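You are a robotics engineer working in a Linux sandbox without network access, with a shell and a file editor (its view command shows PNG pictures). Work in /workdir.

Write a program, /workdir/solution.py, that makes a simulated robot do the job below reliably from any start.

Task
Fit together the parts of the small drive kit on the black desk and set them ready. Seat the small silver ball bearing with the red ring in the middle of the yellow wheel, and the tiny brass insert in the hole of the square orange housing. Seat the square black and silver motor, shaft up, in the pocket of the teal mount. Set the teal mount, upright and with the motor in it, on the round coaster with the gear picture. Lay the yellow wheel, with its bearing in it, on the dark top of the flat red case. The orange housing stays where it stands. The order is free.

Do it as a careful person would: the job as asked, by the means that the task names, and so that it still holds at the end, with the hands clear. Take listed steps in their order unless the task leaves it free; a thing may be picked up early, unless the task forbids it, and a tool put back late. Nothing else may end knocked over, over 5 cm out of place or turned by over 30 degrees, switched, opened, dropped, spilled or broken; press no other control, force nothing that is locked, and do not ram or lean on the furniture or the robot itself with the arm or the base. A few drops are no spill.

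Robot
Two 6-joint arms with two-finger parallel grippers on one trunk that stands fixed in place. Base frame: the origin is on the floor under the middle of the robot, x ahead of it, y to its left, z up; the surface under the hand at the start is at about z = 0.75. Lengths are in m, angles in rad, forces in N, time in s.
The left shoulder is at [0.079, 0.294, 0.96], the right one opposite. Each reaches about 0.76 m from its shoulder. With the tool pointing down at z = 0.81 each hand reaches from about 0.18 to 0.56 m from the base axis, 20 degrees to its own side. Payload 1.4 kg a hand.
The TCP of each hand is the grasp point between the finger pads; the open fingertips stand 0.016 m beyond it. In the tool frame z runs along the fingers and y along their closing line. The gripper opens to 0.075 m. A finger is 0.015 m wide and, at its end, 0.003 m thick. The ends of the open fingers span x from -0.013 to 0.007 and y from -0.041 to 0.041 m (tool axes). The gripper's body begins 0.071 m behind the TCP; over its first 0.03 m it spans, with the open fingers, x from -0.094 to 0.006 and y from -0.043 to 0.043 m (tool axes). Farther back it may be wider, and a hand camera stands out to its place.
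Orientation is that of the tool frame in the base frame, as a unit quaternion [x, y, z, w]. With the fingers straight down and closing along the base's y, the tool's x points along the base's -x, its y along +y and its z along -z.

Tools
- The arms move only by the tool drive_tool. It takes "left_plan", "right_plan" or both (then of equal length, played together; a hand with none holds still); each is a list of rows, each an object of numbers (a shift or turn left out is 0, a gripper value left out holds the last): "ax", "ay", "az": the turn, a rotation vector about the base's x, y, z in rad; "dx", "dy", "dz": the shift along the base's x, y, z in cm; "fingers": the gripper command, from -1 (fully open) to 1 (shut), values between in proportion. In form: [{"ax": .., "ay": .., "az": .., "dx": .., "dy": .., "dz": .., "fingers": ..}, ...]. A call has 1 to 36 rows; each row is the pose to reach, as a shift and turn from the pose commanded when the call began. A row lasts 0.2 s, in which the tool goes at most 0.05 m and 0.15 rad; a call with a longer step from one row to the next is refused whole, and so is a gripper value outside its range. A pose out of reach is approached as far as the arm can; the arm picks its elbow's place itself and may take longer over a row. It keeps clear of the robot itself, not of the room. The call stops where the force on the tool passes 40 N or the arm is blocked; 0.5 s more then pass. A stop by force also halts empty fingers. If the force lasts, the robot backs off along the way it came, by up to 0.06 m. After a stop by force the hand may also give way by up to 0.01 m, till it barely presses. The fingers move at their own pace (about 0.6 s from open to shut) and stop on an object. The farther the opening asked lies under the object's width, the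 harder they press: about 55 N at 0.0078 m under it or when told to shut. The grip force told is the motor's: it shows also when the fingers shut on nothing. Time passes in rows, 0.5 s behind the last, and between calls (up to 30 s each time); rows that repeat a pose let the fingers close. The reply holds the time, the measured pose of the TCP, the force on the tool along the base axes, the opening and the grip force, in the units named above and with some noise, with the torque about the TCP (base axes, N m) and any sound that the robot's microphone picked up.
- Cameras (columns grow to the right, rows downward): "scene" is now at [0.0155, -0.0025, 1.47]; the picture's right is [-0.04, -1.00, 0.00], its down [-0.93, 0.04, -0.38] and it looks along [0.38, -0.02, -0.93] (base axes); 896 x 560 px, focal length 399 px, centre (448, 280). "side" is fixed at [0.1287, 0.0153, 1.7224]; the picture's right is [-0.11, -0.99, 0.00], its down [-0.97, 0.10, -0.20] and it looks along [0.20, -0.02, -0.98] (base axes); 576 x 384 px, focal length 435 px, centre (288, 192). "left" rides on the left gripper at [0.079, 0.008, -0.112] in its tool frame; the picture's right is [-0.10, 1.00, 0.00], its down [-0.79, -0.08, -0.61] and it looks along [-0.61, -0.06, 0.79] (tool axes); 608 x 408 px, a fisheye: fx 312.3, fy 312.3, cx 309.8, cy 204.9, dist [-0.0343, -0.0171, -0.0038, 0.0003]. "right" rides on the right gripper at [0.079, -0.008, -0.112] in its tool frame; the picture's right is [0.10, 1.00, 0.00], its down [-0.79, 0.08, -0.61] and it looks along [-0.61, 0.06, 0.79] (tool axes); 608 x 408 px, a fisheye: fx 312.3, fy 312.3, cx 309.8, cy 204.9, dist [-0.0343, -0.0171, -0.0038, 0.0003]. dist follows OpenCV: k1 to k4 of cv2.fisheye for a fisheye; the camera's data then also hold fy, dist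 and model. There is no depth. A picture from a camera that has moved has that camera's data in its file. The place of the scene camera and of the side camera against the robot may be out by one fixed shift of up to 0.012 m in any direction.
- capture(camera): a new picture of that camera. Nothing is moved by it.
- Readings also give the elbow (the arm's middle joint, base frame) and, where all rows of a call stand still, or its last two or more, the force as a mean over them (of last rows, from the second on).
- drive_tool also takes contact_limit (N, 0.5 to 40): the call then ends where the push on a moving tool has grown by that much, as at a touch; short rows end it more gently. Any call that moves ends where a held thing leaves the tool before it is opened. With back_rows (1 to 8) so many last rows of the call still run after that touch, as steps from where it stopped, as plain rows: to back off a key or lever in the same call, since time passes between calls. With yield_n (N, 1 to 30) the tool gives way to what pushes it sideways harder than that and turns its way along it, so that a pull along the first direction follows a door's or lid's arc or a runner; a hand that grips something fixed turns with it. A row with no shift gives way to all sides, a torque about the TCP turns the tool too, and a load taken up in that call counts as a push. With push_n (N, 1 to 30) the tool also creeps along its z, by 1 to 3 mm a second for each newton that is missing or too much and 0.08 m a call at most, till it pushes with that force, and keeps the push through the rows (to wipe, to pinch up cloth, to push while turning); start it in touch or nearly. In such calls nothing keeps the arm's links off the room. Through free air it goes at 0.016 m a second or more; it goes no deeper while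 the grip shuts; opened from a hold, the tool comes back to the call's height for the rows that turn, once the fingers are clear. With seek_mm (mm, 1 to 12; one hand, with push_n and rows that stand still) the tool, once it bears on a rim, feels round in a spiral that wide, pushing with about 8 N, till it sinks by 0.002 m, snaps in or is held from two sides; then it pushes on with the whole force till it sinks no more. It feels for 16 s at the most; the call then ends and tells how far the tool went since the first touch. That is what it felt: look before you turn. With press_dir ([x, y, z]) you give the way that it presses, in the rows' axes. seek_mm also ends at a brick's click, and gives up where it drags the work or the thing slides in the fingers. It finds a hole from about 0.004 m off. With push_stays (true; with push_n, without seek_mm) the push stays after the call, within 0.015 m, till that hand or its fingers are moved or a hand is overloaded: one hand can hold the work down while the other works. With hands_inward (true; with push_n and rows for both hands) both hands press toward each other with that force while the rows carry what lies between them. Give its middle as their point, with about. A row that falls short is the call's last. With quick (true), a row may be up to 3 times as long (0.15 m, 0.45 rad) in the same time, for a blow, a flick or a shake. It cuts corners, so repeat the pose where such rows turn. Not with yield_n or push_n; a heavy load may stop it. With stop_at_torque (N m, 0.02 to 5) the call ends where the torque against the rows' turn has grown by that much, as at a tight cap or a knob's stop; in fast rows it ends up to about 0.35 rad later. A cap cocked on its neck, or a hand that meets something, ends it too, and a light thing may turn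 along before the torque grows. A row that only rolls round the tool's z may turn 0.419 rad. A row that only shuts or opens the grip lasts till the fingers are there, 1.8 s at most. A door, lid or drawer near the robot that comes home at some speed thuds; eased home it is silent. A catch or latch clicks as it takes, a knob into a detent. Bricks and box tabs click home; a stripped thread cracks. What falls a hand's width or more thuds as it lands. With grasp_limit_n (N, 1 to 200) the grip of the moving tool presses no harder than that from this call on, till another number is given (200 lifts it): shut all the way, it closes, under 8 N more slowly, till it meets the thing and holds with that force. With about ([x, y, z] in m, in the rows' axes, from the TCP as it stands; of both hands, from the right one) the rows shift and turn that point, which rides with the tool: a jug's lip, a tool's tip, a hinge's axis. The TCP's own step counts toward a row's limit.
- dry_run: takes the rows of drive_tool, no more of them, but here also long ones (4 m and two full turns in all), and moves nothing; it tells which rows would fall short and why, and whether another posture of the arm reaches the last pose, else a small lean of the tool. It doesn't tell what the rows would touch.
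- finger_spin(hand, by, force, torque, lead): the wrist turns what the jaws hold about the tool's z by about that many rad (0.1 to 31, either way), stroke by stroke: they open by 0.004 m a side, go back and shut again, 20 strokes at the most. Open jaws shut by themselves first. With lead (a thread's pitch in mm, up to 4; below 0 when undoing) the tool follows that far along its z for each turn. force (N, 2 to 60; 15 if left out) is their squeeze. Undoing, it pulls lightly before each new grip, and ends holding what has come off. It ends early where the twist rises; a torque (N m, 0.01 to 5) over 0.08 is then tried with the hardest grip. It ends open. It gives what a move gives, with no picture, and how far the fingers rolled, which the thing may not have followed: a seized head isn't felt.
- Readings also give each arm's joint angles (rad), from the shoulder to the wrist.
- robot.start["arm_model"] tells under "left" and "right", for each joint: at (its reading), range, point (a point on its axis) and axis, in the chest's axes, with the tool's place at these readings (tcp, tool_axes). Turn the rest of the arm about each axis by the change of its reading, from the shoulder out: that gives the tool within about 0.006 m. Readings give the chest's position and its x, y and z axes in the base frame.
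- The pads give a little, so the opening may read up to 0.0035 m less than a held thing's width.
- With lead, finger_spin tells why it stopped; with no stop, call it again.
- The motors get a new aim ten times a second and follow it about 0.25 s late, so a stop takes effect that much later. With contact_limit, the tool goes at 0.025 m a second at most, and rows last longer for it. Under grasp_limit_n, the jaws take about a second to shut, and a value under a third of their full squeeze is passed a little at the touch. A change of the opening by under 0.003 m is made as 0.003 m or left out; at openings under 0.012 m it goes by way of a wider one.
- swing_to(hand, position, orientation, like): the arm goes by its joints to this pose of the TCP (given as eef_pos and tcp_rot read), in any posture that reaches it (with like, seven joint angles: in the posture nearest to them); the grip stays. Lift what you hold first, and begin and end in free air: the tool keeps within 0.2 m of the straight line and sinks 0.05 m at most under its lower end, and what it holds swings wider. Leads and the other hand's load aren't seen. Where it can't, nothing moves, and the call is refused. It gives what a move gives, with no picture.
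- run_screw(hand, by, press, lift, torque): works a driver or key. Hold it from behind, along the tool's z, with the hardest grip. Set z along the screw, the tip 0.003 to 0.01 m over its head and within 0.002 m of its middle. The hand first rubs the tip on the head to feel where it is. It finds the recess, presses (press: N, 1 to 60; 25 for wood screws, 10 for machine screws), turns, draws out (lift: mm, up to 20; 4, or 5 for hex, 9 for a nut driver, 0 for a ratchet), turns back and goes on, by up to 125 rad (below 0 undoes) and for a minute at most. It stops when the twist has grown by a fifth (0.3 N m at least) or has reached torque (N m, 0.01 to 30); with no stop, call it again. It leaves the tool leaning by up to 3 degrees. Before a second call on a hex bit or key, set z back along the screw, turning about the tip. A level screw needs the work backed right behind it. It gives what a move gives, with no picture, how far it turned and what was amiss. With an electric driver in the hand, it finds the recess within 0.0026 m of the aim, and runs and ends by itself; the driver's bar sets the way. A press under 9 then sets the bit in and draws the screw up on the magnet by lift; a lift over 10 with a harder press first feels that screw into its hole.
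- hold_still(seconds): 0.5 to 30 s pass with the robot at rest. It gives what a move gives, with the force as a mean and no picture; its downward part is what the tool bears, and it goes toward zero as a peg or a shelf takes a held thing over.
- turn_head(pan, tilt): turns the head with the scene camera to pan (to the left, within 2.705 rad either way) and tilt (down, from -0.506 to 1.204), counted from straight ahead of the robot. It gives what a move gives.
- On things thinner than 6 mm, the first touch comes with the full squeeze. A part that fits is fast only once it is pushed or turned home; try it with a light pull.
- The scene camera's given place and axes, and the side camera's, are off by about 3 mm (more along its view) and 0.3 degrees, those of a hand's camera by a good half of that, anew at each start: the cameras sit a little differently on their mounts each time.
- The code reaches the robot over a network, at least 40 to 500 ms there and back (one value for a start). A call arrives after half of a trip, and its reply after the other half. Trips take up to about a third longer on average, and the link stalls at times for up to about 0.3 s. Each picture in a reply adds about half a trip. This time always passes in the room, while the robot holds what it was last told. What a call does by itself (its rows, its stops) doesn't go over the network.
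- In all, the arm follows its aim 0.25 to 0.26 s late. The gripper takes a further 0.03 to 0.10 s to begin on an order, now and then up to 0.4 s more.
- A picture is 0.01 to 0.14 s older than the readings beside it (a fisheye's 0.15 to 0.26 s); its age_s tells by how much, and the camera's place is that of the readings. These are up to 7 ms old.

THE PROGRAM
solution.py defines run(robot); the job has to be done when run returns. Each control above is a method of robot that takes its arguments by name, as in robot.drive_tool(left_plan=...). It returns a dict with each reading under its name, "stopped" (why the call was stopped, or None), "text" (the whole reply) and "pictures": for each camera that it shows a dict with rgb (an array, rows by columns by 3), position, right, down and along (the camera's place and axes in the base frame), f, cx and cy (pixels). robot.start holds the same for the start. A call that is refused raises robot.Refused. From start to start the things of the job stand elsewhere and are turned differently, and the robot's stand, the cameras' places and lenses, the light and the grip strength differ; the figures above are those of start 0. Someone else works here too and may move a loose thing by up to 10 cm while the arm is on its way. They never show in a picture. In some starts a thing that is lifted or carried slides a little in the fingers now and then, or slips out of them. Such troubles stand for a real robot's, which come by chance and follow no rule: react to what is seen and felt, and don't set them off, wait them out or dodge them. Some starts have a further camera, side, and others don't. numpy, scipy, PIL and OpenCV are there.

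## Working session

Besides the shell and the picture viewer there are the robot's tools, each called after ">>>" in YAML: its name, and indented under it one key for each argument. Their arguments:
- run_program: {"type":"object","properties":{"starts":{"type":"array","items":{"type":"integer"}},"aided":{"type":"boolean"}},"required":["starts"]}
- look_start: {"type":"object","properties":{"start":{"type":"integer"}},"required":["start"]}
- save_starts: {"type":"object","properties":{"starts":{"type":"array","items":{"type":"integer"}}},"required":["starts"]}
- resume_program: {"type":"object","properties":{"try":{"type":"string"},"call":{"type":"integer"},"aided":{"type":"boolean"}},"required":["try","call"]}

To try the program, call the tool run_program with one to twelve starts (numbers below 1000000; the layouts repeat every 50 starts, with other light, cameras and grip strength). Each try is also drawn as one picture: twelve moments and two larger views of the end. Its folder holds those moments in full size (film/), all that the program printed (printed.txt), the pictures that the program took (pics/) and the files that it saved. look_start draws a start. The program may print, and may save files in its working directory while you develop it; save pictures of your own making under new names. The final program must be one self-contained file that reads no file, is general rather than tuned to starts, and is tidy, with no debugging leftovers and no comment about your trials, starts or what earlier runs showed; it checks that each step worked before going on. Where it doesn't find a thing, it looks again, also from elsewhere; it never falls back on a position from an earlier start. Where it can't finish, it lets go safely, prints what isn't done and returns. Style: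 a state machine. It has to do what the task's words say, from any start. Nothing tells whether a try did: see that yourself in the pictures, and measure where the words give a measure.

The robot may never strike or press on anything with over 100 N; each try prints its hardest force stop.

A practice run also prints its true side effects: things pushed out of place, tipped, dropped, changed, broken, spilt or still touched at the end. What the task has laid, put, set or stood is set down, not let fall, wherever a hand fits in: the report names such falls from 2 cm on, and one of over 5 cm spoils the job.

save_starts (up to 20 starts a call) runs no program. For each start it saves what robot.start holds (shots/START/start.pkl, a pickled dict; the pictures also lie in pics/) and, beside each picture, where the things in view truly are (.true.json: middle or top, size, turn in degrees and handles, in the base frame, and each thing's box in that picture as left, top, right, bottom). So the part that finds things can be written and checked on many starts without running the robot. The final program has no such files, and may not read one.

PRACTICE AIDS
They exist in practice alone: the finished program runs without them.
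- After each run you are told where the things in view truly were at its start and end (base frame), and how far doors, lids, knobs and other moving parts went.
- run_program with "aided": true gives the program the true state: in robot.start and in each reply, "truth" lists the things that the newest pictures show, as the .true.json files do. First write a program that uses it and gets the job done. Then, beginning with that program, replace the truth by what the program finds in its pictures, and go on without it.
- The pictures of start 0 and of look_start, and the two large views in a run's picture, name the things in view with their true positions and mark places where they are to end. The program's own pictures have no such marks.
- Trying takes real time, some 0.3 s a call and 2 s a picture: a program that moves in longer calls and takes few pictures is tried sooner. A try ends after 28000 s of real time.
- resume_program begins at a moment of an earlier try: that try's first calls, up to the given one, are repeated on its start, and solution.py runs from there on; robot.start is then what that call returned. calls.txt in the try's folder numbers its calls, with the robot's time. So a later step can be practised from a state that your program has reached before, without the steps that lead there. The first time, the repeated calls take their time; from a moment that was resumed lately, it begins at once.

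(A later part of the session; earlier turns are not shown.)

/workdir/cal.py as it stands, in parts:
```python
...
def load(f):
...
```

```bash
cd /workdir && cat src/a_geometry.py src/d_arm.py src/f_plan.py
```

```text
"""Fits the drive kit together and sets it ready.

The head camera finds the things. A Kalman filter matches edge models of them to every
picture and so learns where they are, where the hands truly are and how a part sits in the
fingers. A state machine (class Job) takes each part to its place and checks every step.
"""
import contextlib
import math
from collections import namedtuple

import cv2
import numpy as np
from scipy.ndimage import gaussian_filter1d
from scipy.spatial import ConvexHull
from scipy.spatial.transform import Rotation

MM = 0.001
DESK = 0.75
HOVER = 92 * MM
UP = np.array([0.0, 0.0, 1.0])
SIDES = ("left", "right")


# ------------------------------------------------------------------------------ geometry

def skew(v):
    return np.array([[0, -v[2], v[1]], [v[2], 0, -v[0]], [-v[1], v[0], 0]])


def unit(vectors):
    return vectors / (np.linalg.norm(vectors, axis=-1, keepdims=True) + 1e-12)


def turn(vector):
    return Rotation.from_rotvec(vector).as_matrix()


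def turn_between(a, b):
    """The rotation vector that takes pose a to pose b, in base axes."""
    return Rotation.from_matrix(b[..., :3, :3] @ np.swapaxes(a[..., :3, :3], -1, -2)).as_rotvec()


def distance(a, b):
    return np.linalg.norm((b - a)[..., :3, 3], axis=-1)


def remoteness(a, b):
    """How far apart two poses are, with a turn counted as the way of a point 0.15 m off."""
    return distance(a, b) + 0.15 * np.linalg.norm(turn_between(a, b), axis=-1)


def eased(count):
    """Shares of a way, up to 1, that start and end gently."""
    return (1 - np.cos(np.arange(1, count + 1) / count * math.pi)) / 2


def frame(rotation, place):
    """4x4 poses from rotations and places."""
    rotation, place = np.asarray(rotation), np.asarray(place)
    pose = np.zeros(np.broadcast(rotation[..., 0, 0], place[..., 0]).shape + (4, 4))
    pose[..., :3, :3], pose[..., :3, 3], pose[..., 3, 3] = rotation, place, 1
    return pose


def upright(place, yaw=0.0):
    return frame(turn(np.multiply.outer(yaw, UP)), place)


def leaning(place, axis):
    """The pose at a place whose z is tipped straight over to the axis."""
    return frame(turn(unit(np.cross(UP, axis)) * math.acos(min(axis[2], 1))), place)


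def shifted(pose, shift):
    return frame(pose[..., :3, :3], pose[..., :3, 3] + shift)


def mapped(pose, points):
    return points @ np.swapaxes(pose[..., :3, :3], -1, -2) + pose[..., None, :3, 3]


def yaw_of(pose):
    """The turn about the vertical of a thing, or the heading of a hand."""
    return math.atan2(-pose[0, 1], pose[1, 1])


def wrapped(angle, period=2 * math.pi):
    return (angle + period / 2) % period - period / 2


def tool_axes(heading, tilt):
    """Fingers down, their tips swung forward by tilt about the level closing line."""
    return turn(np.multiply.outer(heading, UP)) @ turn([0, -tilt, 0]) @ np.diag([-1.0, 1.0, -1.0])


def between(a, b, count):
    """Poses on the straight way from a to b, with b as the last."""
    share = np.arange(1, count + 1)[:, None] / count
    return frame(turn(share * turn_between(a, b)) @ a[:3, :3], a[:3, 3] + share * (b - a)[:3, 3])


def circle(radius, count=32, centre=(0, 0)):
    """An outline as points (mm) and outward normals."""
    angles = (np.arange(count) + 0.5) * 2 * math.pi / count
    normals = np.c_[np.cos(angles), np.sin(angles)]
    return normals * radius + centre, normals


def rectangle(half_x, half_y, count=8, corner=3):
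    points, normals = [], []
    for out, half, nx, ny in ((half_x, half_y, 1, 0), (half_y, half_x, 0, 1),
                              (half_x, half_y, -1, 0), (half_y, half_x, 0, -1)):
        along = np.linspace(corner - half, half - corner, count)
        points.append(np.c_[nx * out - ny * along, ny * out + nx * along])
        normals.append(np.tile([float(nx), float(ny)], (count, 1)))
    return np.vstack(points), np.vstack(normals)


def joined(outlines):
    return tuple(np.vstack(column) for column in zip(*outlines))


def raised(outline, height):
    return np.c_[outline[0], np.full(len(outline[0]), height)] * MM


class Solid:
    """The convex hull of some corners."""

    def __init__(self, corners):
        self.corners = corners
        planes = np.unique(ConvexHull(corners).equations.round(7), axis=0)
        self.normals, self.offsets = planes[:, :3].T, -planes[:, 3]

    def distance(self, pose, points):
        return ((points - pose[:3, 3]) @ pose[:3, :3] @ self.normals - self.offsets).max(-1)

    def entry(self, pose, eye, points, margin):
        """Where rays from the eye (0) through the points (1) enter it; inf if they miss."""
        origin = (eye - pose[:3, 3]) @ pose[:3, :3]
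        rate = (points - eye) @ pose[:3, :3] @ self.normals
        share = (self.offsets + margin - origin @ self.normals) / np.where(np.abs(rate) < 1e-12, 1e-12, rate)
        first, last = np.where(rate < 0, share, 0).max(1), np.where(rate >= 0, share, 9).min(1)
        return np.where(first < last, first, np.inf)


def prism(outline, bottom, top):
    return Solid(np.vstack([raised(outline, bottom), raised(outline, top)]))


# ------------------------------------------------------------------------------ the arms

SLIP = "left the tool"


class Stopped(Exception):
    """A move ended early."""


class Arm:
    """Kinematics and motion of one arm. Joint values are those that the motors read."""

    JOINTS = [0, 1, 3, 4, 5, 6]
    STIFFNESS = np.array([80, 80, 80, 15, 10, 10.0])
    FRICTION = np.array([3, 11, 5.5, 4, 4.5, 5]) * 1e-3
    STRAIGHT_ELBOW = 0.6
    HEAVY, STRETCH = 2.0, 32 * MM

    def __init__(self, robot, side):
        self.robot, self.side = robot, side
        model, chest = robot.start["arm_model"][side], np.array(robot.start["chest position"])
        self.q = self.rest = np.array(model["at"])[self.JOINTS]
        self.low, self.high = np.array(model["range"])[self.JOINTS].T + [[0.01], [-0.01]]
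        self.low[2] = max(self.low[2], self.STRAIGHT_ELBOW)
        self.pivots = np.array(model["point"])[self.JOINTS] + chest
        self.axes = unit(np.array(model["axis"])[self.JOINTS])
        self.twists = [np.block([[skew(axis), np.cross(pivot, axis)[:, None]], [np.zeros((1, 4))]])
                       for axis, pivot in zip(self.axes, self.pivots)]
        self.home = frame(Rotation.from_matrix(np.array(model["tool_axes"]).T).as_matrix(), model["tcp"] + chest)
        self.aim = self.home
        self.load = 0.0
        self.opening = robot.start[side + "_gripper_width"]
        told = View(side, robot.start["pictures"][side]).told
        self.mount = frame(self.home[:3, :3].T @ told[:3, :3], CAMERA_PLACES[side])
        self.camera_bias = (told - self.home @ self.mount)[:3, 3]
        self.finger_shift = np.zeros(3)
        self.finger_views = []

    def forward(self, q):
        """Tool poses, Jacobians and joint places for one or many postures."""
        pose = np.broadcast_to(np.eye(4), q.shape[:-1] + (4, 4))
        pivots, axes = [], []
        for k, twist in enumerate(self.twists):
            pivots.append(pose[..., :3, :3] @ self.pivots[k] + pose[..., :3, 3])
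            axes.append(pose[..., :3, :3] @ self.axes[k])
            angle = (q[..., k] - self.rest[k])[..., None, None]
            pose = pose @ (np.eye(4) + np.sin(angle) * twist + (1 - np.cos(angle)) * (twist @ twist))
        pose, pivots, axes = pose @ self.home, np.stack(pivots, -2), np.stack(axes, -2)
        jacobian = np.concatenate([np.cross(axes, pose[..., None, :3, 3] - pivots), axes], -1)
        return pose, np.swapaxes(jacobian, -1, -2), pivots

    def inverse(self, goals, offset=0.0, start=None):
        """The joint values whose sum with offset comes nearest to the goals, and the misses."""
        q = np.broadcast_to(self.rest if start is None else start, goals.shape[:-2] + (6,))
        weight = np.array([1, 1, 1, 0.15, 0.15, 0.15])
        for _ in range(40):
            pose, jacobian, _ = self.forward(q + offset)
            error = np.concatenate([(goals - pose)[..., :3, 3], turn_between(pose, goals)], -1) * weight
            miss = np.linalg.norm(error, axis=-1)
            rates, damping = np.swapaxes(jacobian, -1, -2) * weight, (1e-6 + 0.05 * miss ** 2)[..., None, None]
            for _ in range(2):
                normal = rates @ np.swapaxes(rates, -1, -2) + damping * np.eye(6)
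                step = np.linalg.solve(normal, rates @ error[..., None])[..., 0]
                rates = rates * np.where(step < 0, q > self.low, q < self.high)[..., None]
            longest = np.abs(step).max(-1, keepdims=True)
            if longest.max() < 1e-6:
                break
            q = np.clip(q + step * 0.4 / np.maximum(longest, 0.4), self.low, self.high)
        return q, miss

    def read(self, reply):
        """Takes the joint values from a reply, sharpened by the finer reading of the TCP."""
        q = np.array(reply[self.side + "_joint angles"])[self.JOINTS]
        pose, jacobian, _ = self.forward(q)
        self.q = q + np.linalg.pinv(jacobian[:3]) @ (reply[self.side + "_eef_pos"] - pose[:3, 3])
        self.opening = reply[self.side + "_gripper_width"]

    def at_rest(self, view):
        """Whether the hand's camera took its picture where the last reading puts it."""
        pose = shifted(view.told, -self.camera_bias) @ np.linalg.inv(self.mount)
        return distance(pose, self.forward(self.q)[0]) < 1.3 * MM

    def sag(self, q, force):
        """How far the joints give under a downward force at the fingertips."""
        pose, jacobian, _ = self.forward(q)
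        rise = jacobian[2] + np.cross(jacobian[3:].T, pose[:3, :3] @ TIP)[:, 2]
        return -force * rise / self.STIFFNESS

    def play(self, poses, opening):
        """One call of the robot, with a row for each commanded pose."""
        grip = {} if opening is None else {"fingers": float(np.clip(1 - 2 * opening / OPEN, -1, 1))}
        rows = [dict(zip(("dx", "dy", "dz", "ax", "ay", "az"),
                         np.r_[100 * (pose - self.aim)[:3, 3], turn_between(self.aim, pose)].tolist()), **grip)
                for pose in poses]
        before, reply = self.opening, self.robot.drive_tool(**{self.side + "_plan": rows})
        self.read(reply)
        self.aim = self.forward(self.q)[0] if reply["stopped"] else poses[-1]
        if opening is None and self.opening < before - 3 * MM:
            raise Stopped(SLIP)
        if reply["stopped"]:
            raise Stopped(reply["stopped"])

    def send(self, aims, opening=None):
        """Drives through commanded poses, in as many rows as the limits of a row need.

        A heavy part that slips may be caught by a narrower piece and dragged along, which the
        robot does not notice. So it goes in short stretches, each with a check of the grip.
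        """
        poses = [self.aim]
        for aim in aims:
            length = max(distance(poses[-1], aim) / 0.045, np.linalg.norm(turn_between(poses[-1], aim)) / 0.13)
            poses.extend(between(poses[-1], aim, max(1, math.ceil(length))))
        stretch, rows = self.STRETCH if self.load > self.HEAVY else math.inf, []
        for pose in poses[1:]:
            if len(rows) == 36 or (rows and distance(self.aim, pose) > stretch):
                self.play(rows, opening)
                rows = []
            rows.append(pose)
        self.play(rows, opening)

    def follow(self, path, opening=None):
        """Moves through postures in free air, each joint commanded ahead by its friction and sag."""
        lead = self.inverse(self.aim, start=self.q)[0] - self.q + self.sag(self.q, self.load)
        lead, last, commands = np.clip(lead, -self.FRICTION, self.FRICTION), self.q, []
        for q in path:
            moving = np.abs(q - last) > 1.5e-3
            lead, last = np.where(moving, np.sign(q - last) * self.FRICTION, lead), np.where(moving, q, last)
            commands.append(q + lead - self.sag(q, self.load))
        self.send(self.forward(np.clip(commands + commands[-1:], self.low, self.high))[0], opening)
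        believed = self.inverse(self.aim, start=self.q)[0] + 0.4 * np.clip(self.q - path[-1], -0.02, 0.02)
        self.aim = self.forward(believed)[0]
        if distance(self.forward(self.q)[0], self.forward(path[-1])[0]) > 18 * MM:
            raise Stopped("something holds the hand back")

    def nudge(self, shift):
        """Shifts the command without turning it, which the joints follow most finely."""
        count = 2 + int(np.linalg.norm(shift) / (4 * MM))
        goal = shifted(self.aim, shift)
        self.send([*between(self.aim, goal, count), goal])

    def grip(self, opening):
        """Moves the fingers. The joints are commanded to where they stand, since under strain they creep."""
        self.send([self.forward(self.q - self.sag(self.q, self.load))[0]] * 2, opening)

    def find_fingers(self, view):
        """Measures where the wide open fingers truly are against the camera, from their outline."""
        if len(self.finger_views) >= 6 or self.opening < OPEN - 5 * MM:
            return
        self.finger_views.append((view.contrast(), both_fingers(FINGER_OUTLINE, self.opening)))
        to_camera, shift = np.linalg.inv(self.mount), np.zeros(3)
        for pitch, count in ((1 * MM, 8), (0.4 * MM, 3), (0.1 * MM, 4)):
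            steps = np.arange(-count, count + 1) * pitch
            trials = shift + np.stack(np.meshgrid(steps, steps, steps), -1).reshape(-1, 3)
            score = sum(view.sample(contrast, view.image(mapped(to_camera, outline + trials[:, None]))).sum(1)
                        for contrast, outline in self.finger_views)
            shift = trials[score.argmax()]
        self.finger_shift = shift


# ------------------------------------------------------------------------------ planning

Plan = namedtuple("Plan", "cost side tilt heading")
Way = namedtuple("Way", "cost yaw corners")


def approach_opening(part):
    return min(OPEN, GRIPS[part].width + 20 * MM)


def release_opening(part):
    return GRIPS[part].width + 12 * MM


def keyed(step):
    """Whether the part goes into its host at quarter turns only."""
    return step.seat < step.mouth and SHAPES[step.part].period > 0


class Planner:
    """Chooses hands, tilts, headings and ways that are in reach and clear of everything.

    A hold is the pose of the tool in the frame of the part that it grips. Ground holds the places
    where things have stood on the desk, bumps the poses where a hand has met something. The lamp
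    stands in a row of tall things behind the kit; the hand stays clear of it and in front of back.
    """

    TILTS = np.radians([0, 8, 15, 20, 25, 30, 34, 38, -10, -20])
    HEADINGS = np.radians(np.arange(-180, 180, 15))
    QUARTERS = np.arange(4) * math.pi / 2
    PLATE_FRONT, PLATE_TOP = 0.16, 0.93
    ABOVE = 14 * MM

    def __init__(self, world):
        self.world = world
        self.lamp, self.back = None, math.inf
        self.ground, self.bumps = [], []

    def grasp(self, side, part, heading, tilt, tips):
        """Tool poses that grip a part at this pose with the lowest fingertip corner tips over its foot."""
        axes, corner = tool_axes(heading, tilt), np.clip(tilt / 0.3, -1, 1) * (TIP_HALF - 1.5 * MM)
        tip = UP * (tips + (TIP_HALF - abs(corner)) * abs(math.sin(tilt)))
        place = tip - axes @ (TIP + self.world.arms[side].finger_shift + [corner, 0, 0])
        return leaning(part[:3, 3], part[:3, 2]) @ frame(axes, place)

    def target(self, step):
        return shifted(self.world.pose(step.host), step.spot)

    def release_height(self, side, step, hold):
        """The height of the part's foot in its host when it is seated or the fingertips are down."""
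        tips = mapped(hold, TIP + self.world.arms[side].finger_shift)[0, 2] - TIP_HALF * abs(hold[2, 0])
        return max(step.seat, step.mouth - tips)

    def clearance(self, side, q, poses, opening, but, load=None):
        """The least gap between the hand with its load and the things, the desk and the robot."""
        arm = self.world.arms[side]
        points = mapped(poses, both_fingers(FINGER_SKIN, opening) + arm.finger_shift)
        if load is not None:
            points = np.concatenate([points, load], 1)
        balls = np.concatenate([mapped(poses, HAND_BALLS[:, :3]), arm.forward(q)[2][:, 3:5]], 1)
        radii = np.r_[HAND_BALLS[:, 3], 0.05, 0.04]
        x, _, z = np.moveaxis(balls, -1, 0)
        room = np.minimum.reduce([z - DESK, np.maximum(x - self.PLATE_FRONT, z - self.PLATE_TOP), self.back - x])
        gap = (room - radii).min(1)
        points, radii = np.concatenate([points, balls], 1), np.r_[np.zeros(points.shape[1]), radii]
        if self.lamp is not None:
            beside = np.linalg.norm((points - self.lamp)[..., :2], axis=-1) - LAMP_RADIUS - 10 * MM
            gap = np.minimum(gap, (beside - radii).min(1))
        for solid, pose in self.world.solids(but):
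            gap = np.minimum(gap, (solid.distance(pose, points) - radii).min(1))
        return gap

    def costs(self, side, poses, opening, but, load=None):
        """How awkward each pose is; inf where it is out of reach or in collision."""
        arm = self.world.arms[side]
        q, miss = self.world.joints(side, poses)
        margin = np.minimum(q - arm.low, arm.high - q).min(1)
        gap = self.clearance(side, q, poses, opening, but, load)
        cost = (10 * np.maximum(0, 0.15 - margin) + 100 * np.maximum(0, 12 * MM - gap)
                + 0.05 * q[:, 5] ** 2 + 2 * np.maximum(0, 1 - q[:, 2]) ** 2)
        for bump in self.bumps:
            cost += np.maximum(0, 1 - remoteness(bump, poses) / 0.1)
        return np.where((miss < 0.5 * MM) & (margin > 0.02) & (gap > 1.5 * MM), cost, np.inf)

    def placings(self, side, step, hold):
        """The costs and the part's yaws of the ways to put it in place with this hold, best first."""
        target, but, costs = self.target(step), self.world.family(step.part) + [step.host], []
        yaws = yaw_of(target) + self.QUARTERS if keyed(step) else self.HEADINGS
        for height in (self.release_height(side, step, hold), step.mouth + self.ABOVE):
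            poses = upright(target[:3, 3] + UP * height, yaws)
            costs.append(self.costs(side, poses @ hold, release_opening(step.part), but, mapped(poses, SHAPES[step.part].base)))
        return sorted(zip(np.maximum(*costs), yaws))

    def route(self, side, part, hold, start, goal):
        """A low, clear way for the held part between two tool poses, as a list of corners, or None."""
        load, but = mapped(np.linalg.inv(hold), SHAPES[part].base), self.world.family(part)
        across = unit(np.cross(UP, (goal - start)[:3, 3]))
        first, last = self.world.joints(side, np.array([start, goal]))[0]
        swing = self.world.arms[side].forward(first)[1][5] @ (last - first)
        swing += wrapped(yaw_of(goal) - yaw_of(start) - swing)
        for rise in np.array([0, 8, 16, 30, 45, 65]) * MM:
            end = shifted(goal, rise * UP)
            begin = shifted(start, (end - start)[2, 3] * UP)
            for aside in (0, 0.05, -0.05, 0.1, -0.1):
                middle = frame(turn(swing / 2 * UP) @ begin[:3, :3], (begin + end)[:3, 3] / 2 + aside * across)
                poses = np.vstack([between(begin, middle, 14), between(middle, end, 14)])
                q, miss = self.world.joints(side, poses)
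                gap = self.clearance(side, q, poses, GRIPS[part].width, but, mapped(poses, load))
                if miss.max() < 0.5 * MM and gap.min() > 9 * MM:
                    return [begin, middle, end]
        return None

    def swing(self, side, goal):
        """Postures that take the empty hand to a goal: straight in the joints, or drawn in to pass something."""
        arm, target = self.world.arms[side], self.world.joints(side, goal)[0]
        share = eased(3 + math.ceil(np.abs(target - arm.q).max() / 0.09))[:, None]
        straight = arm.q + share * (target - arm.q)
        bow = np.sin(share * math.pi) * (arm.rest - straight) * [0, 1, 1, 1, 0, 0]
        return min((straight + depth * bow for depth in (0, 0.25, 0.5, 0.75, 1)), key=lambda path: np.maximum(
            0, 20 * MM - self.clearance(side, path, self.world.hand(side, path), OPEN, ())).sum().round(3))

    def way(self, side, step, hold, start, budget=math.inf):
        """The best way to take the part from the tool pose start to its place, if it costs less than budget."""
        for cost, yaw in self.placings(side, step, hold)[:3]:
            goal = upright(self.target(step)[:3, 3] + UP * (step.mouth + self.ABOVE), yaw) @ hold
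            corners = cost < budget and self.route(side, step.part, hold, start, goal)
            if corners:
                return Way(cost, yaw, corners)
        return None

    def plan(self, step):
        """The least awkward way to pick the part for a step, or None."""
        part, square = self.world.pose(step.part), SHAPES[step.part].period > 0
        headings = yaw_of(part) + self.QUARTERS if square else self.HEADINGS
        best = Plan(math.inf, None, None, None)
        for tilt in self.TILTS:
            for side in SIDES:
                if abs(tilt) >= best.cost:
                    continue
                poses = self.grasp(side, part, headings, tilt, GRIPS[step.part].tips)
                costs = abs(tilt) + np.maximum(*(self.costs(side, shifted(poses, rise * UP), approach_opening(step.part), ())
                                                 for rise in (0, 35 * MM)))
                for k in np.argsort(costs)[:1 + square]:
                    hold, budget = np.linalg.inv(part) @ poses[k], best.cost - costs[k] if costs[k] < best.cost else 0
                    way = budget and self.way(side, step, hold, poses[k], budget)
                    if way:
                        best = Plan(costs[k] + way.cost, side, tilt, headings[k])
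        return best if best.side else None

    def viewpoint(self, side, place):
        """The cost and the pose from which the hand's camera best sees a place, and from a new side."""
        arm, hand = self.world.arms[side], self.world.pose(side)
        steps, eye = np.arange(-0.12, 0.13, 0.03), arm.mount[:3, 3]
        poses = np.array([frame(tool_axes(heading, tilt), (place[0] + x, place[1] + y, DESK + HOVER + TIP[2]))
                          for heading in (-1.2, -0.6, 0, 0.6, 1.2) for tilt in (0, 0.35) for x in steps for y in steps])
        local = mapped(np.linalg.inv(poses), place[None])[:, 0]
        clear = unit(local - eye) @ arm.mount[:3, 2] > 0.85
        for solid, pose in self.world.fingers(side, np.eye(4), OPEN):
            clear &= np.isinf(solid.entry(pose, eye, local, 12 * MM))
        poses = poses[clear]
        sights = (poses @ arm.mount)[:, :3, 3] - place
        novelty = np.arccos(np.minimum(unit(sights) @ unit(mapped(hand, eye)[0] - place), 1))
        costs = (self.costs(side, poses, OPEN, ()) + 4 * np.linalg.norm(sights, axis=1) + 4 * np.maximum(0, 0.45 - novelty)
                 + 3 * np.maximum(0, 0.85 - unit(sights)[:, 2]) + 0.2 * np.linalg.norm(turn_between(hand, poses), axis=1))
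        return costs.min(), poses[costs.argmin()]

    def to_desk(self, part, near):
        """Steps that take the part to roomy spots on the desk, the nearest first."""
        spots = np.array([(x, y, DESK) for x in np.arange(0.2, 0.7, 0.01) for y in np.arange(-0.35, 0.35, 0.01)])
        ground = np.array(self.ground + [near]) * (1 - UP) + DESK * UP
        desk = Solid((ground[:, None] + 6 * MM * CUBE).reshape(-1, 3))
        spots = spots[desk.distance(np.eye(4), spots) < 0]
        solids = self.world.solids(self.world.family(part))
        room = np.min([solid.distance(pose, spots + 4 * MM * UP) for solid, pose in solids], 0)
        merit = 4 * np.minimum(room, SHAPES[part].radius + 35 * MM) - np.linalg.norm(spots - near, axis=1)
        for _ in range(3):
            spot = spots[merit.argmax()]
            merit[np.linalg.norm(spots - spot, axis=1) < 40 * MM] -= 1
            yield Step(part, None, 0.0, 0.0, 3 * MM, tuple(spot))
```

```bash
cd /workdir && cat tv.sh x9.py q10.py; ls runs | tail -12; wc -l runs/028_*/trace.txt
```

```text
#!/bin/bash
# tv.sh RUN from to : trace lines between calls
awk -v a=$2 -v b=$3 '{k=$1; gsub(/\[/,"",k); if (k ~ /^[0-9]+$/) c=k+0; if (c>=a && c<=b) print}' runs/$1/trace.txt | sed 's/ cpu=[0-9]*//; s/  */ /g' | cut -c1-${4:-190}
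STEPS=tuple(s for s in STEPS if s.part in('motor',))
_carry=Job.carry
def carry(J):
    if not hasattr(J,'_D'):
        rng=np.random.default_rng(int(abs(J.robot.start['right_eef_pos'][0])*1e5)); J._D=list(rng.permutation([56,47,39,31,23,15,7]))
    if not J._D or J.step.host is None: return _carry(J)
    J.look(); way=J.planner.way(J.arm.side,J.step,J.hold(),J.hand())
    if not way: return _carry(J)
    d=J._D.pop(0)*MM; J.yaw=way.yaw
    J.steer(way.corners[0],6*MM,4*MM)
    if not hasattr(J,'_dir'): J._dir=unit(J.in_target()*(1-UP))
    J.glide(shifted(way.corners[-1],J._dir*d)); J.look()
    at=J.world.relative('motor','mount')[:3,3]
    J.arm.load=0; J.arm.grip(GRIPS['motor'].width+4*MM); J.robot.hold_still(seconds=1); J.robot.capture(camera=J.arm.side)
    T=J.robot.truth; a,b=T['stepper motor'],T['motor mount']
    print('drop',J.robot.k,(at*1000).round(),'->',((np.array(a['centre'])-[*b['centre'][:2],.75])*1000).round(),a['size'],a.get('tilt',''),'mount z',b['centre'][2])
    raise Stopped('the held thing left the tool')
Job.carry=carry
"""q10.py RUN k [k2..]: at picture k of an (old) replay, search for `name` with the new code and observe the following pictures"""
import sys,copy; from replay import *
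d=sys.argv[1]; name=sys.argv[2]; K=[int(x) for x in sys.argv[3].split(',')]
N=module(d,True); M=module(d); F=Fake(d); J=M.Job(F); W=J.world; ob=W.observe; done=set(); ims=[]; from z import grid
for c in (N.World,): pass
def conv(W):
    X=N.World.__new__(N.World); X.__dict__=dict(W.__dict__); X.__dict__.pop('observe',0); X.state=W.state.copy(); X.covariance=W.covariance.copy(); X.local=dict(W.local); X.parent=dict(W.parent); X.last_look=dict(W.last_look); return X
def o(view):
    s=ob(view)
    if F.k in K and F.k not in done:
        done.add(F.k); X=conv(W); X.parent[name]=N.LOST; T=np.array(F.truth[TN[name]]['centre']); t=time.time()
        L=[N.Level(np.r_[T[:2]+.02,.75],.13)]+X.levels(name,T)
        for l in L:
            sc,p=X.search(view,name,l)
            if p is None: continue
            c=lambda p:(N.mapped(p,N.UP*F.truth[TN[name]]['size'][2]/2)[0]-T)*1000
            print(F.k,view.camera,'level',round(l.centre[2],3),'score %.2f'%sc,'err',c(p),'lean',np.degrees(p[:2,2]),end=' ')
            if sc>.4:
                Y=conv(X); Y.stand(name,p); r=Y.observe(view); p=Y.pose(name); print('-> seen',r.get(name),'err',c(p),'lean',np.degrees(p[:2,2]),end='')
                ims.append(cv2.resize(overlay(N,Y,view,2),(608,408),interpolation=cv2.INTER_AREA)); grid(ims,min(3,len(ims)),'v/a.png')
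            print()
        if F.k==max(K): raise End()
    return s
W.observe=o
if d[5:8]=='024':
    M.STEPS=M.STEPS
try: J.run()
except End: pass
026_start84
026_start89
027_start50
027_start58
027_start63
027_start66
027_start80
027_start84
028_start101
028_start103
028_start110
028_start120
  250 runs/028_start101/trace.txt
  210 runs/028_start103/trace.txt
  302 runs/028_start110/trace.txt
  422 runs/028_start120/trace.txt
 1184 total
```

```bash
cd /workdir && cat show.py replay.py | head -150; cat devtail.py | head -80
```

```text
"""show.py RUNDIR calls,.. [radius] [--new] [--raw]: crops round the fingertips with the fitted model"""
import sys; from replay import *; from z import *
A=[x for x in sys.argv[1:] if not x.startswith('--')]
ks=[int(x) for x in A[1].split(',')]; r=int(A[2]) if len(A)>2 else 70; ims={}
def on(M,J,F,s,v):
    if F.k in ks:
        z=1 if r==0 else 3
        im=overlay(M,J.world,v,z) if '--raw' not in sys.argv else cv2.resize(v.rgb[...,::-1].astype(np.uint8),None,fx=z,fy=z,interpolation=cv2.INTER_CUBIC)
        if r:
            c=v.project(M.mapped(J.world.pose(v.camera),M.TIP)[0] if v.camera in M.SIDES else J.world.pose(J.step.part)[:3,3])*z; im=cv2.copyMakeBorder(im,600,600,600,600,0); x,y=int(c[0])+600,int(c[1])+600
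            im=cv2.resize(im[y-r*z:y+r*z,x-r*z:x+r*z],(450,450),interpolation=cv2.INTER_AREA)
        else: im=cv2.resize(im,(608,408))
        cv2.putText(im,str(F.k),(4,18),0,.6,(255,255,255),1); ims[F.k]=im
replay(A[0],-1,0,max(ks),'--new' in sys.argv,on)
grid(list(ims.values()),min(len(ims),4 if r else 3),'v/a.png')
"""replay.py RUNDIR [verbosity] [from call] [to call]: replays a logged run through the run's own solution.py (or --new: prog.py)"""
import sys,pickle,cv2,numpy as np,types,time
from instr import _instrument,_TN as TN
np.set_printoptions(precision=1,suppress=True,linewidth=220)
class End(BaseException): pass
class Fake:
    class Refused(Exception): pass
    def __init__(s,d):
        s.log=pickle.load(open(d+'/log.pkl','rb')); s.k=0; s.truth={}; s.start=s.un(s.log[0][2]); s.last=s.start; s.stop=10**9; s.hook=None
    def un(s,o):
        o=dict(o)
        if o.get('pictures'): o['pictures']={c:dict(p,rgb=cv2.imdecode(p['rgb'],1)) for c,p in o['pictures'].items()}
        for t in o.get('truth',[]): s.truth[t['name']]=t
        return o
    def __getattr__(s,n):
        def f(**kw):
            s.k+=1
            if s.k>=len(s.log) or s.k>s.stop: raise End()
            m,_,o=s.log[s.k]
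            if m!=n: print('DIVERGED',s.k,m,n); raise End()
            if 'refused' in o: print('REFUSED',o['refused']); raise s.Refused(o['refused'])
            if n!='capture': s.last=o
            return s.un(o)
        return f
def module(d,new=False):
    src=open('prog.py' if new else d+'/solution.py').read().split('#DEVTAIL')[0]
    M=types.ModuleType('M'); sys.modules['M']=M; exec(compile(src,'prog.py' if new else d+'/solution.py','exec'),M.__dict__); return M
def overlay(M,W,v,z=2):
    im=cv2.resize(v.rgb[...,::-1].astype(np.uint8),None,fx=z,fy=z,interpolation=cv2.INTER_CUBIC)
    for n in W.known():
        o=W.outline(v,n)
        if len(o.index)<2: continue
        off,st=v.edges(M.SHAPES[n],o,2)
        for u,a,b in zip(o.pixels,off,st): cv2.circle(im,tuple(np.rint(((u+.5)*z-.5)*8).astype(int)),9,(0,255,0) if b>0 and abs(a)<.8 else (255,0,255),-1,cv2.LINE_AA,3)
    return im
def replay(d,verb=1,a=0,b=10**9,new=False,onlook=None):
    M=module(d,new); F=Fake(d); F.stop=b; J=M.Job(F)
    def say(l,*x):
        if verb>=l and F.k>=a: print(*x)
    _instrument(M.__dict__,J,F,say,onlook)
    try: J.run()
    except End: pass
    return M,J,F
if __name__=='__main__':
    A=[x for x in sys.argv[1:] if x!='--new']
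    replay(A[0],*map(int,A[1:]),new='--new' in sys.argv)
import pickle as _pk, traceback as _tb
class _Rec:
    def __init__(s, robot):
        s._r = robot; s.start = s.last = robot.start; s.Refused = robot.Refused; s.truth = {}; s.k = 0; s._log = [('start', {}, s._strip(robot.start))]
    def _strip(s, o):
        o = dict(o)
        for t in o.get('truth', []): s.truth[t['name']] = t
        if o.get('pictures'): o['pictures'] = {c: dict(p, rgb=cv2.imencode('.png', p['rgb'])[1]) for c, p in o['pictures'].items()}
        return o
    def __getattr__(s, n):
        def f(**kw):
            s.k += 1
            try: o = getattr(s._r, n)(**kw)
            except s._r.Refused as e:
                s._log.append((n, kw, {'refused': str(e)})); raise
            if n != 'capture': s.last = o
            s._log.append((n, kw, s._strip(o))); return o
        return f
def run(robot):
    r = _Rec(robot); out = open('trace.txt', 'w')
    try:
        J = Job(r); _instrument(globals(), J, r, lambda l, t: print(t, file=out, flush=True)); J.run()
    except Exception: _tb.print_exc()
    finally: _pk.dump(r._log, open('log.pkl', 'wb'))
```

```bash
cd /workdir && cat runs/028_start101/printed.txt | head -12; grep -n "find\|seek\|rule" runs/028_start101/trace.txt | cut -c1-200 | sed -n 1,70p
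```

```text
drop 29 [-22.  -3.  37.] -> [ 15. -16.  55.] [0.042, 0.042, 0.06] 0 mount z 0.762
Not done: the motor is not in the mount.
40:[29 t=43 cpu=4] seek motor
62:[39 t=64 cpu=7] seek motor
85:[50 t=86 cpu=11] seek motor
106:[59 t=105 cpu=15] seek motor
127:[68 t=125 cpu=18] seek motor
148:[77 t=144 cpu=22] seek motor
169:[86 t=162 cpu=25] seek motor
190:[95 t=181 cpu=29] seek motor
211:[104 t=200 cpu=32] seek motor
232:[113 t=219 cpu=35] seek motor
```

```bash
cd /workdir && sed -n 28,88p runs/028_start101/trace.txt | sed 's/ cpu=[0-9]*//; s/  */ /g' | cut -c1-220
```

```text
 13 right coa mot | tip-p [-0.5 0.3 23.8] fs [0.6 -0.6 -1.2]
[13 t=23] grasp motor
 14 grip [0.0] went [-0.6 0.9 -1.8] F[-6.1 -1.1 0.1] w 41.7
 15 right coa mot | p-h [172.0 133.8 -0.3] lean [-0.2 0.1] yaw -35.2 in [0.5 0.3 37.6] w 41.7 TRUE [171.8 133.3 0.0]
 16 follow n5 err [-1.6 -0.9 -5.1] went [-1.5 -0.9 8.9] F[-0.5 0.4 -4.7] w 41.7
[16 t=27] carry motor
 17 right coa mot | p-h [171.7 131.2 8.1] lean [0.0 0.7] yaw -35.2 in [0.7 0.3 37.2] w 41.7 TRUE [172.1 131.0 8.0]
 18 follow n5 err [-2.0 -1.2 -3.0] went [-1.7 -1.2 27.8] F[-6.3 -2.1 -4.4] w 41.7
 25 follow n38 err [1.2 2.8 -0.4] went [-159.6 98.2 2.8] F[3.8 3.1 -3.2] w 41.7
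 26 right coa mou hou mot | p-h [3.3 -21.5 37.1] lean [-0.0 0.2] yaw -0.3 in [0.7 0.0 37.2] w 41.7 TRUE [3.0 -20.8 37.0]
 27 grip [46.0] went [-0.6 -0.4 1.3] F[-2.1 -4.0 -0.8] w 45.7
[29 t=43] recover motor
[29 t=43] seek motor
 30 grip [62.0] went [-0.6 -1.0 0.7] F[-2.1 -1.6 -1.3] w 61.7
 31 follow n5 err [0.3 -0.5 -0.2] went [0.5 -0.3 32.5] F[-0.2 -0.4 -1.9] w 61.7
 32 grip [75.0] went [0.4 -0.2 1.6] F[0.8 0.6 -0.6] w 74.6
 33 right coa mou hou bea
 search motor 0.18 [470.0 -34.5 754.7] true [341.0 -27.0 805.0]
 search motor 0.44 [356.8 -23.4 775.0] true [341.0 -27.0 805.0]
 search motor 0.07 [340.6 -9.9 755.0] true [341.0 -27.0 805.0]
 34 follow n10 err [0.9 -0.1 2.0] went [-57.9 56.6 1.5] F[-0.6 -1.2 -0.7] w 74.6
 35 right coa mou hou bea
 search motor 0.38 [371.3 -25.5 750.0] true [341.0 -27.0 805.0]
 search motor 0.50 [356.3 -22.1 775.0] true [341.0 -27.0 805.0]
 search motor 0.00 [329.0 -3.7 755.0] true [341.0 -27.0 805.0]
[35 t=51] survey motor
 36 follow n19 err [0.1 -2.1 3.1] went [-55.8 -443.9 121.1] F[3.6 -1.6 1.1] w 74.6
 37 scene coa mou whe hou cas bea ins
 search motor 0.82 [368.0 -23.9 750.0] true [341.0 -27.0 805.0]
 37 scene coa mou whe hou cas mot bea ins
[37 t=57] choose motor
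[37 t=57] approach motor left tilt 0 head 323 cost 1.02 -> mount
 38 follow n18 err [1.4 -1.5 -0.0] went [105.2 -441.5 -123.3] F[3.1 -2.2 0.4] w 75.0
 39 left coa mou hou cas !MOT bea | tip-p [-4.5 3.7 89.9] fs [-0.9 -0.1 -1.6]
[39 t=64] seek motor
 40 grip [75.0] went [-0.1 0.0 0.0] F[-0.1 -0.5 0.7] w 75.0
 41 follow n3 err [-1.7 1.7 -2.7] went [-1.7 1.7 1.6] F[0.0 0.9 -2.3] w 75.0
 42 grip [75.0] went [-0.3 0.9 -2.7] F[3.9 -5.0 0.0] w 75.0
 43 left coa mou hou cas bea
 search motor 0.30 [365.2 -28.6 750.0] true [341.0 -27.0 805.0]
 search motor 0.20 [355.6 -22.1 775.0] true [341.0 -27.0 805.0]
 search motor 0.00 [333.2 0.4 755.0] true [341.0 -27.0 805.0]
 44 follow n3 err [-0.4 1.6 -0.4] went [-0.4 1.6 5.3] F[6.1 -7.1 -0.6] w 75.0
 45 follow n11 err [0.3 -0.1 -1.5] went [11.9 -38.0 -2.0] F[2.4 -3.5 -0.5] w 75.0
 46 left coa mou hou cas bea ins
 search motor 0.27 [371.4 -15.6 750.0] true [341.0 -27.0 805.0]
 search motor 0.51 [355.6 -21.7 775.0] true [341.0 -27.0 805.0]
 search motor 0.00 [350.1 -21.3 755.0] true [341.0 -27.0 805.0]
[46 t=73] survey motor
 47 follow n18 err [0.9 -0.8 1.7] went [-121.4 462.4 124.7] F[2.4 0.1 0.9] w 75.0
 48 scene coa mou whe hou cas bea ins
 search motor 0.79 [367.4 -24.3 750.0] true [341.0 -27.0 805.0]
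 48 scene coa mou whe hou cas mot bea ins
[48 t=80] choose motor
[48 t=80] approach motor left tilt 0 head 323 cost 1.04 -> mount
 49 follow n17 err [-0.5 -2.2 0.6] went [109.8 -433.5 -121.9] F[-4.7 5.8 -1.3] w 75.0
 50 left coa mou hou cas !MOT bea | tip-p [-2.7 -1.9 93.4] fs [-1.2 -0.2 -0.3]
[50 t=86] seek motor
 51 grip [75.0] went [0.4 0.6 0.9] F[0.6 -1.1 -0.6] w 75.0
 52 grip [75.0] went [0.1 0.2 0.0] F[-1.0 0.2 -0.1] w 75.0
 53 left coa mou hou cas bea
```

```bash
cd /workdir && export OMP_NUM_THREADS=1 OPENBLAS_NUM_THREADS=1; cat pic.py; timeout 200 python - <<'E'
import pickle
L=pickle.load(open('runs/028_start101/log.pkl','rb'))
print([(k,kw.get('camera')) for k,(n,kw,o) in enumerate(L) if n=='capture'][:30])
E
```

```text
"""pic.py RUN:k,k.. RUN:k ... [cols]: raw pictures from logs"""
import sys; from replay import *; from z import *
ims=[]; cols=3
for a in sys.argv[1:]:
    if ':' not in a: cols=int(a); continue
    d,ks=a.split(':'); F=Fake('runs/'+d)
    for k in map(int,ks.split(',')):
        for c,p in F.un(F.log[k][2])['pictures'].items():
            im=np.ascontiguousarray(p['rgb'][...,::-1])
            if c=='scene': im=im[90:90+340,200:200+506]
            im=cv2.resize(im,(608,408)); cv2.putText(im,f'{d[-8:]} {k}',(4,18),0,.6,(255,255,255),1); ims.append(im)
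grid(ims,min(cols,len(ims)),'v/a.png')
[(4, 'scene'), (6, 'right'), (9, 'right'), (11, 'right'), (13, 'right'), (15, 'right'), (17, 'right'), (26, 'right'), (29, 'right'), (33, 'right'), (35, 'right'), (37, 'scene'), (39, 'left'), (43, 'left'), (46, 'left'), (48, 'scene'), (50, 'left'), (53, 'left'), (55, 'left'), (57, 'scene'), (59, 'left'), (62, 'left'), (64, 'left'), (66, 'scene'), (68, 'left'), (71, 'left'), (73, 'left'), (75, 'scene'), (77, 'left'), (80, 'left')]
```

```bash
cd /workdir && export OMP_NUM_THREADS=1 OPENBLAS_NUM_THREADS=1; timeout 200 python pic.py 028_start101:29,33,35,39,43,46; python - <<'E'
import pickle
L=pickle.load(open('runs/028_start101/log.pkl','rb'))
for k in (26,29,33,35,37,39,43):
    for t in L[k][2].get('truth',[]):
        if t['name'] in('stepper motor','motor mount'): print(k,t['name'],t['centre'],t['size'],t.get('turn'),t.get('tilt'))
E
```

```text
26 stepper motor [0.346, -0.02, 0.817] [0.042, 0.042, 0.06] None 1
26 motor mount [0.327, -0.011, 0.762] [0.09, 0.056, 0.025] None 0
29 stepper motor [0.341, -0.027, 0.805] [0.042, 0.042, 0.06] None 0
29 motor mount [0.326, -0.011, 0.762] [0.09, 0.056, 0.025] None 0
33 stepper motor [0.341, -0.027, 0.805] [0.042, 0.042, 0.06] None 0
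33 motor mount [0.326, -0.011, 0.762] [0.09, 0.056, 0.025] None 0
35 stepper motor [0.341, -0.027, 0.805] [0.042, 0.042, 0.06] None 0
35 motor mount [0.326, -0.011, 0.762] [0.09, 0.056, 0.025] None 0
37 stepper motor [0.341, -0.027, 0.805] [0.042, 0.042, 0.06] None 0
37 motor mount [0.326, -0.011, 0.762] [0.09, 0.056, 0.025] None 0
39 stepper motor [0.341, -0.027, 0.805] [0.042, 0.042, 0.06] None 0
39 motor mount [0.326, -0.011, 0.762] [0.09, 0.056, 0.025] None 0
43 stepper motor [0.341, -0.027, 0.805] [0.042, 0.042, 0.06] None 0
43 motor mount [0.326, -0.011, 0.762] [0.09, 0.056, 0.025] None 0
```

View /workdir/v/a.png

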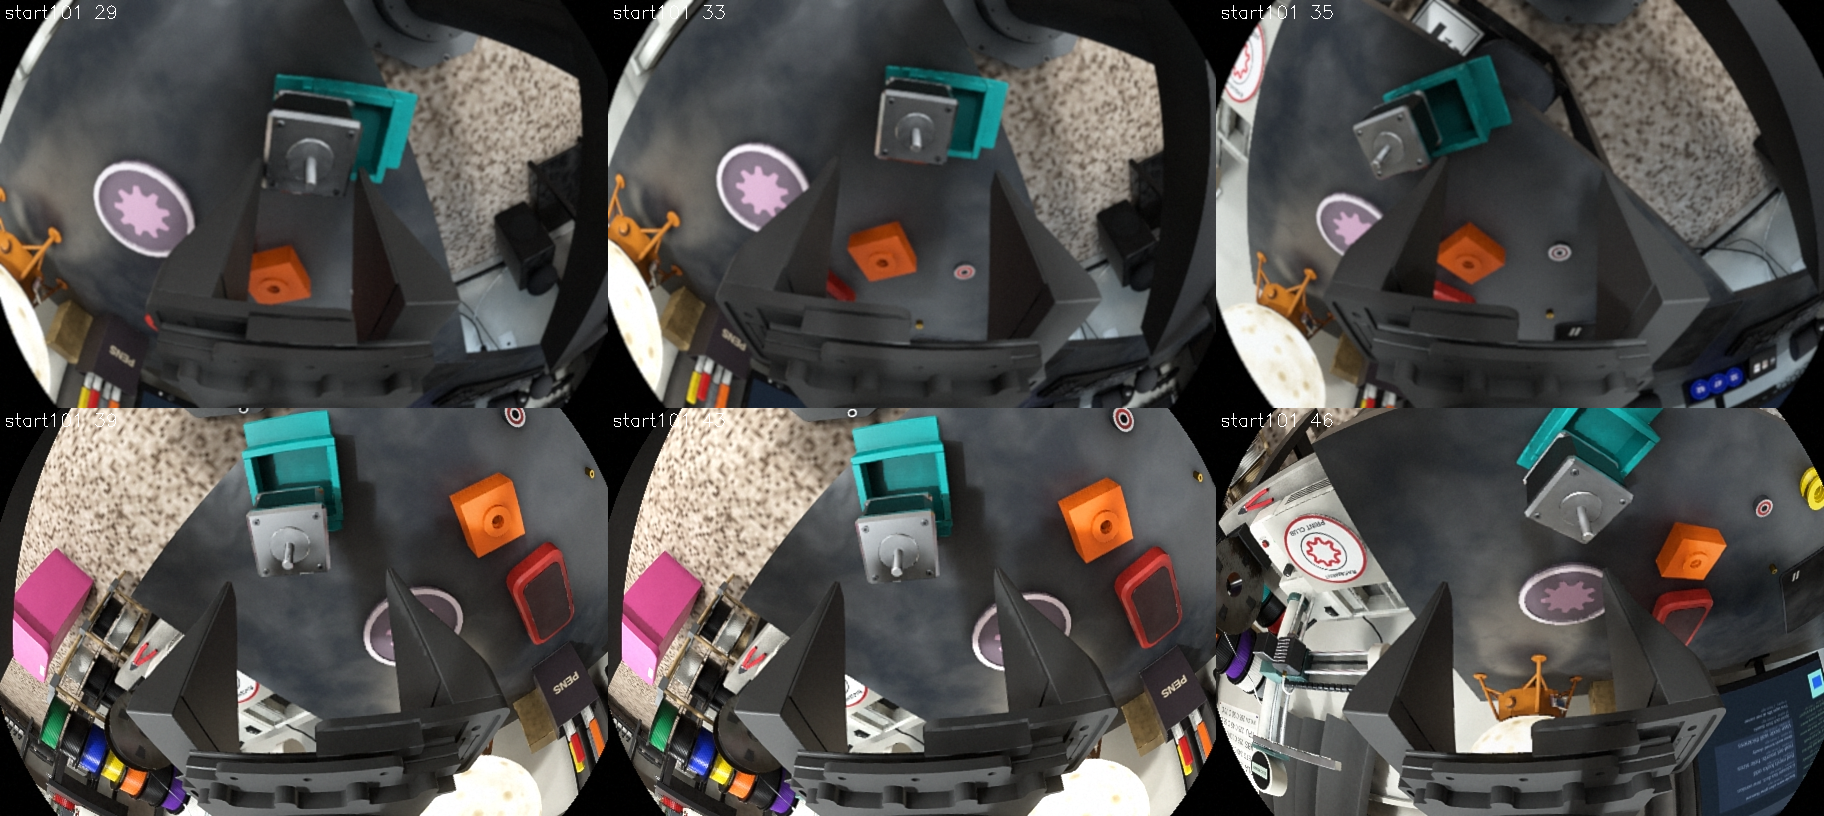

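```bash
cd /workdir && export OMP_NUM_THREADS=1 OPENBLAS_NUM_THREADS=1; for s in 103 110 120; do grep drop runs/028_start$s/printed.txt; done; python - <<'E'
import pickle
for s in (103,110,120):
    L=pickle.load(open(f'runs/028_start{s}/log.pkl','rb'))
    last=None
    for k,(n,kw,o) in enumerate(L):
        T={t['name']:t for t in o.get('truth',[])}
        if 'stepper motor' in T:
            t=T['stepper motor']; key=(tuple(t['centre']),t.get('tilt'))
            if t.get('tilt',0)>5 and key!=last: print(s,k,kw.get('camera'),t['centre'],t['size'],t.get('tilt'),{a:b for a,b in t.items() if a not in('name','centre','size','tilt','box','boxes')},T.get('motor mount',{}).get('centre'))
            last=key
E
```

```text
drop 27 [-20.  51.  38.] -> [ 14. -54.  30.] [0.042, 0.042, 0.06] 0 mount z 0.762
drop 57 [-7. 12. 39.] -> [  6. -10.  55.] [0.042, 0.042, 0.06] 0 mount z 0.762
drop 84 [-13.  26.  39.] -> [ 13. -30.  55.] [0.042, 0.042, 0.06] 2 mount z 0.762
drop 26 [-54. -19.  38.] -> [ 74. -75.  30.] [0.042, 0.042, 0.06] 0 mount z 0.762
drop 54 [-23.  -6.  37.] -> [ 20. -10.  55.] [0.042, 0.042, 0.06] 0 mount z 0.762
drop 115 [-7. -2. 39.] -> [-4.  7. 42.] [0.042, 0.042, 0.06] 31 mount z 0.762
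drop 30 [-13.  -9.  36.] -> [-3.  9. 40.] [0.042, 0.042, 0.06] 50 mount z 0.762
103 85 None [0.305, -0.103, 0.771] [0.042, 0.042, 0.06] 90 {'yaw': -147.0, 'foot_top_z': [0.75, 0.792]} [0.305, -0.016, 0.762]
110 113 None [0.309, -0.015, 0.792] [0.042, 0.042, 0.06] 31 {'yaw': -144.0, 'foot_top_z': [0.755, 0.828]} [0.313, -0.022, 0.762]
120 28 None [0.385, -0.045, 0.79] [0.042, 0.042, 0.06] 50 {'yaw': 35.0, 'foot_top_z': [0.755, 0.826]} [0.388, -0.054, 0.762]
```

```bash
cd /workdir && export OMP_NUM_THREADS=1 OPENBLAS_NUM_THREADS=1; python - <<'E'
import pickle
for s,a in ((103,84),(110,114),(120,29)):
    L=pickle.load(open(f'runs/028_start{s}/log.pkl','rb'))
    print(s,[(k,kw.get('camera')[0]) for k,(n,kw,o) in enumerate(L) if n=='capture' and k>=a][:12])
E
./tv.sh 028_start120 30 75 170 | grep -v "follow\|grip"
```

```text
103 [(84, 'r'), (88, 'r'), (90, 'r'), (92, 's'), (93, 's'), (95, 's'), (97, 's'), (99, 's'), (101, 'l'), (103, 'l'), (105, 'l'), (107, 'l')]
110 [(115, 'l'), (119, 'l'), (121, 'l'), (123, 's'), (124, 's'), (126, 's'), (129, 'l'), (132, 'l'), (134, 'l'), (136, 's'), (138, 'l'), (141, 'l')]
120 [(30, 'r'), (34, 'r'), (36, 'r'), (38, 's'), (39, 's'), (41, 's'), (43, 's'), (45, 's'), (47, 'l'), (51, 'r'), (53, 's'), (54, 's')]
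[30 t=41] recover motor
[30 t=41] seek motor
 34 right coa !MOU hou bea ins
 search motor 0.06 [326.1 -14.8 750.0] true [385.0 -45.0 790.0]
 search motor 0.06 [388.3 -55.9 775.0] true [385.0 -45.0 790.0]
 search motor 0.00 [373.4 -44.0 755.0] true [385.0 -45.0 790.0]
 36 right coa !MOU whe hou cas ins
 search motor 0.24 [400.2 -185.3 750.0] true [385.0 -45.0 790.0]
 search motor 0.24 [375.9 -36.8 775.0] true [385.0 -45.0 790.0]
 search motor 0.19 [395.7 -44.2 755.0] true [385.0 -45.0 790.0]
[36 t=49] survey motor
 38 scene coa !MOU whe hou cas bea ins
 search mount 0.29 [393.6 -51.6 750.0] true [388.0 -54.0 762.0]
 search mount 0.02 [616.9 107.3 754.0] true [388.0 -54.0 762.0]
 search mount 0.32 [395.2 -50.9 750.0] true [388.0 -54.0 762.0]
 search mount 0.02 [616.9 107.3 754.0] true [388.0 -54.0 762.0]
 search motor 0.35 [392.4 -40.4 750.0] true [385.0 -45.0 790.0]
[38 t=56] look_around motor
 39 side coa whe hou cas bea ins
 search mount 0.52 [394.0 -51.7 750.0] true [388.0 -54.0 762.0]
 search mount 0.03 [550.5 107.5 760.2] true [388.0 -54.0 762.0]
 search motor 0.21 [303.0 27.3 750.0] true [385.0 -45.0 790.0]
 39 side coa mou whe hou cas bea ins
 41 scene coa mou whe hou cas bea ins
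 search motor 0.16 [273.9 -64.5 750.0] true [385.0 -45.0 790.0]
 43 scene coa mou whe hou cas bea ins
 search motor 0.27 [471.5 -260.2 750.0] true [385.0 -45.0 790.0]
 45 scene coa mou whe hou cas bea ins
 search motor 0.26 [468.3 -253.9 750.0] true [385.0 -45.0 790.0]
 47 left mou whe hou cas
 search motor 0.80 [390.0 -39.8 750.0] true [385.0 -45.0 790.0]
 47 left mou whe hou cas mot | tip-p [-90.8 240.9 114.2] fs [2.6 0.5 -3.5]
[49 t=73] choose motor
[49 t=73] inspect motor
 51 right coa whe hou cas !MOT bea ins | tip-p [37.2 -0.8 92.9] fs [-2.2 -0.5 1.5]
[51 t=78] survey motor
 53 scene coa mou whe hou cas bea ins
 search motor 0.29 [465.4 -252.7 750.0] true [385.0 -45.0 790.0]
[53 t=84] look_around motor
 54 side coa mou whe hou cas bea ins
 search motor 0.23 [302.5 27.4 750.0] true [385.0 -45.0 790.0]
 56 scene coa mou whe hou cas bea ins
 search motor 0.16 [274.2 -67.0 750.0] true [385.0 -45.0 790.0]
 58 scene coa mou whe hou cas bea ins
 search motor 0.33 [333.2 -251.9 750.0] true [385.0 -45.0 790.0]
 60 scene coa mou whe hou cas bea ins
 search motor 0.31 [400.0 -251.1 750.0] true [385.0 -45.0 790.0]
 62 left mou whe hou cas
 search motor 0.80 [390.2 -40.5 750.0] true [385.0 -45.0 790.0]
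 62 left mou whe hou cas mot | tip-p [-92.6 240.1 116.9] fs [2.5 0.5 -3.6]
[64 t=100] choose motor
[64 t=100] inspect motor
 66 right coa whe hou cas !MOT bea ins | tip-p [37.0 0.2 93.5] fs [-2.1 -0.5 1.3]
[66 t=106] survey motor
 68 scene coa mou whe hou cas bea ins
 search motor 0.14 [280.0 -77.9 750.0] true [385.0 -45.0 790.0]
[68 t=111] look_around motor
 69 side coa mou whe hou cas bea ins
 search motor 0.27 [497.5 -252.7 750.0] true [385.0 -45.0 790.0]
 71 scene coa mou whe hou cas bea ins
 search motor 0.16 [217.3 125.0 750.0] true [385.0 -45.0 790.0]
 73 scene coa mou whe hou cas bea ins
 search motor 0.30 [471.3 -259.0 750.0] true [385.0 -45.0 790.0]
 75 scene coa mou whe hou cas bea ins
 search motor 0.18 [465.0 -252.8 750.0] true [385.0 -45.0 790.0]
```

```bash
cd /workdir && export OMP_NUM_THREADS=1 OPENBLAS_NUM_THREADS=1; timeout 200 python pic.py 028_start120:30,36 028_start110:115,121 028_start103:88,90
```

```text
(no output)
```

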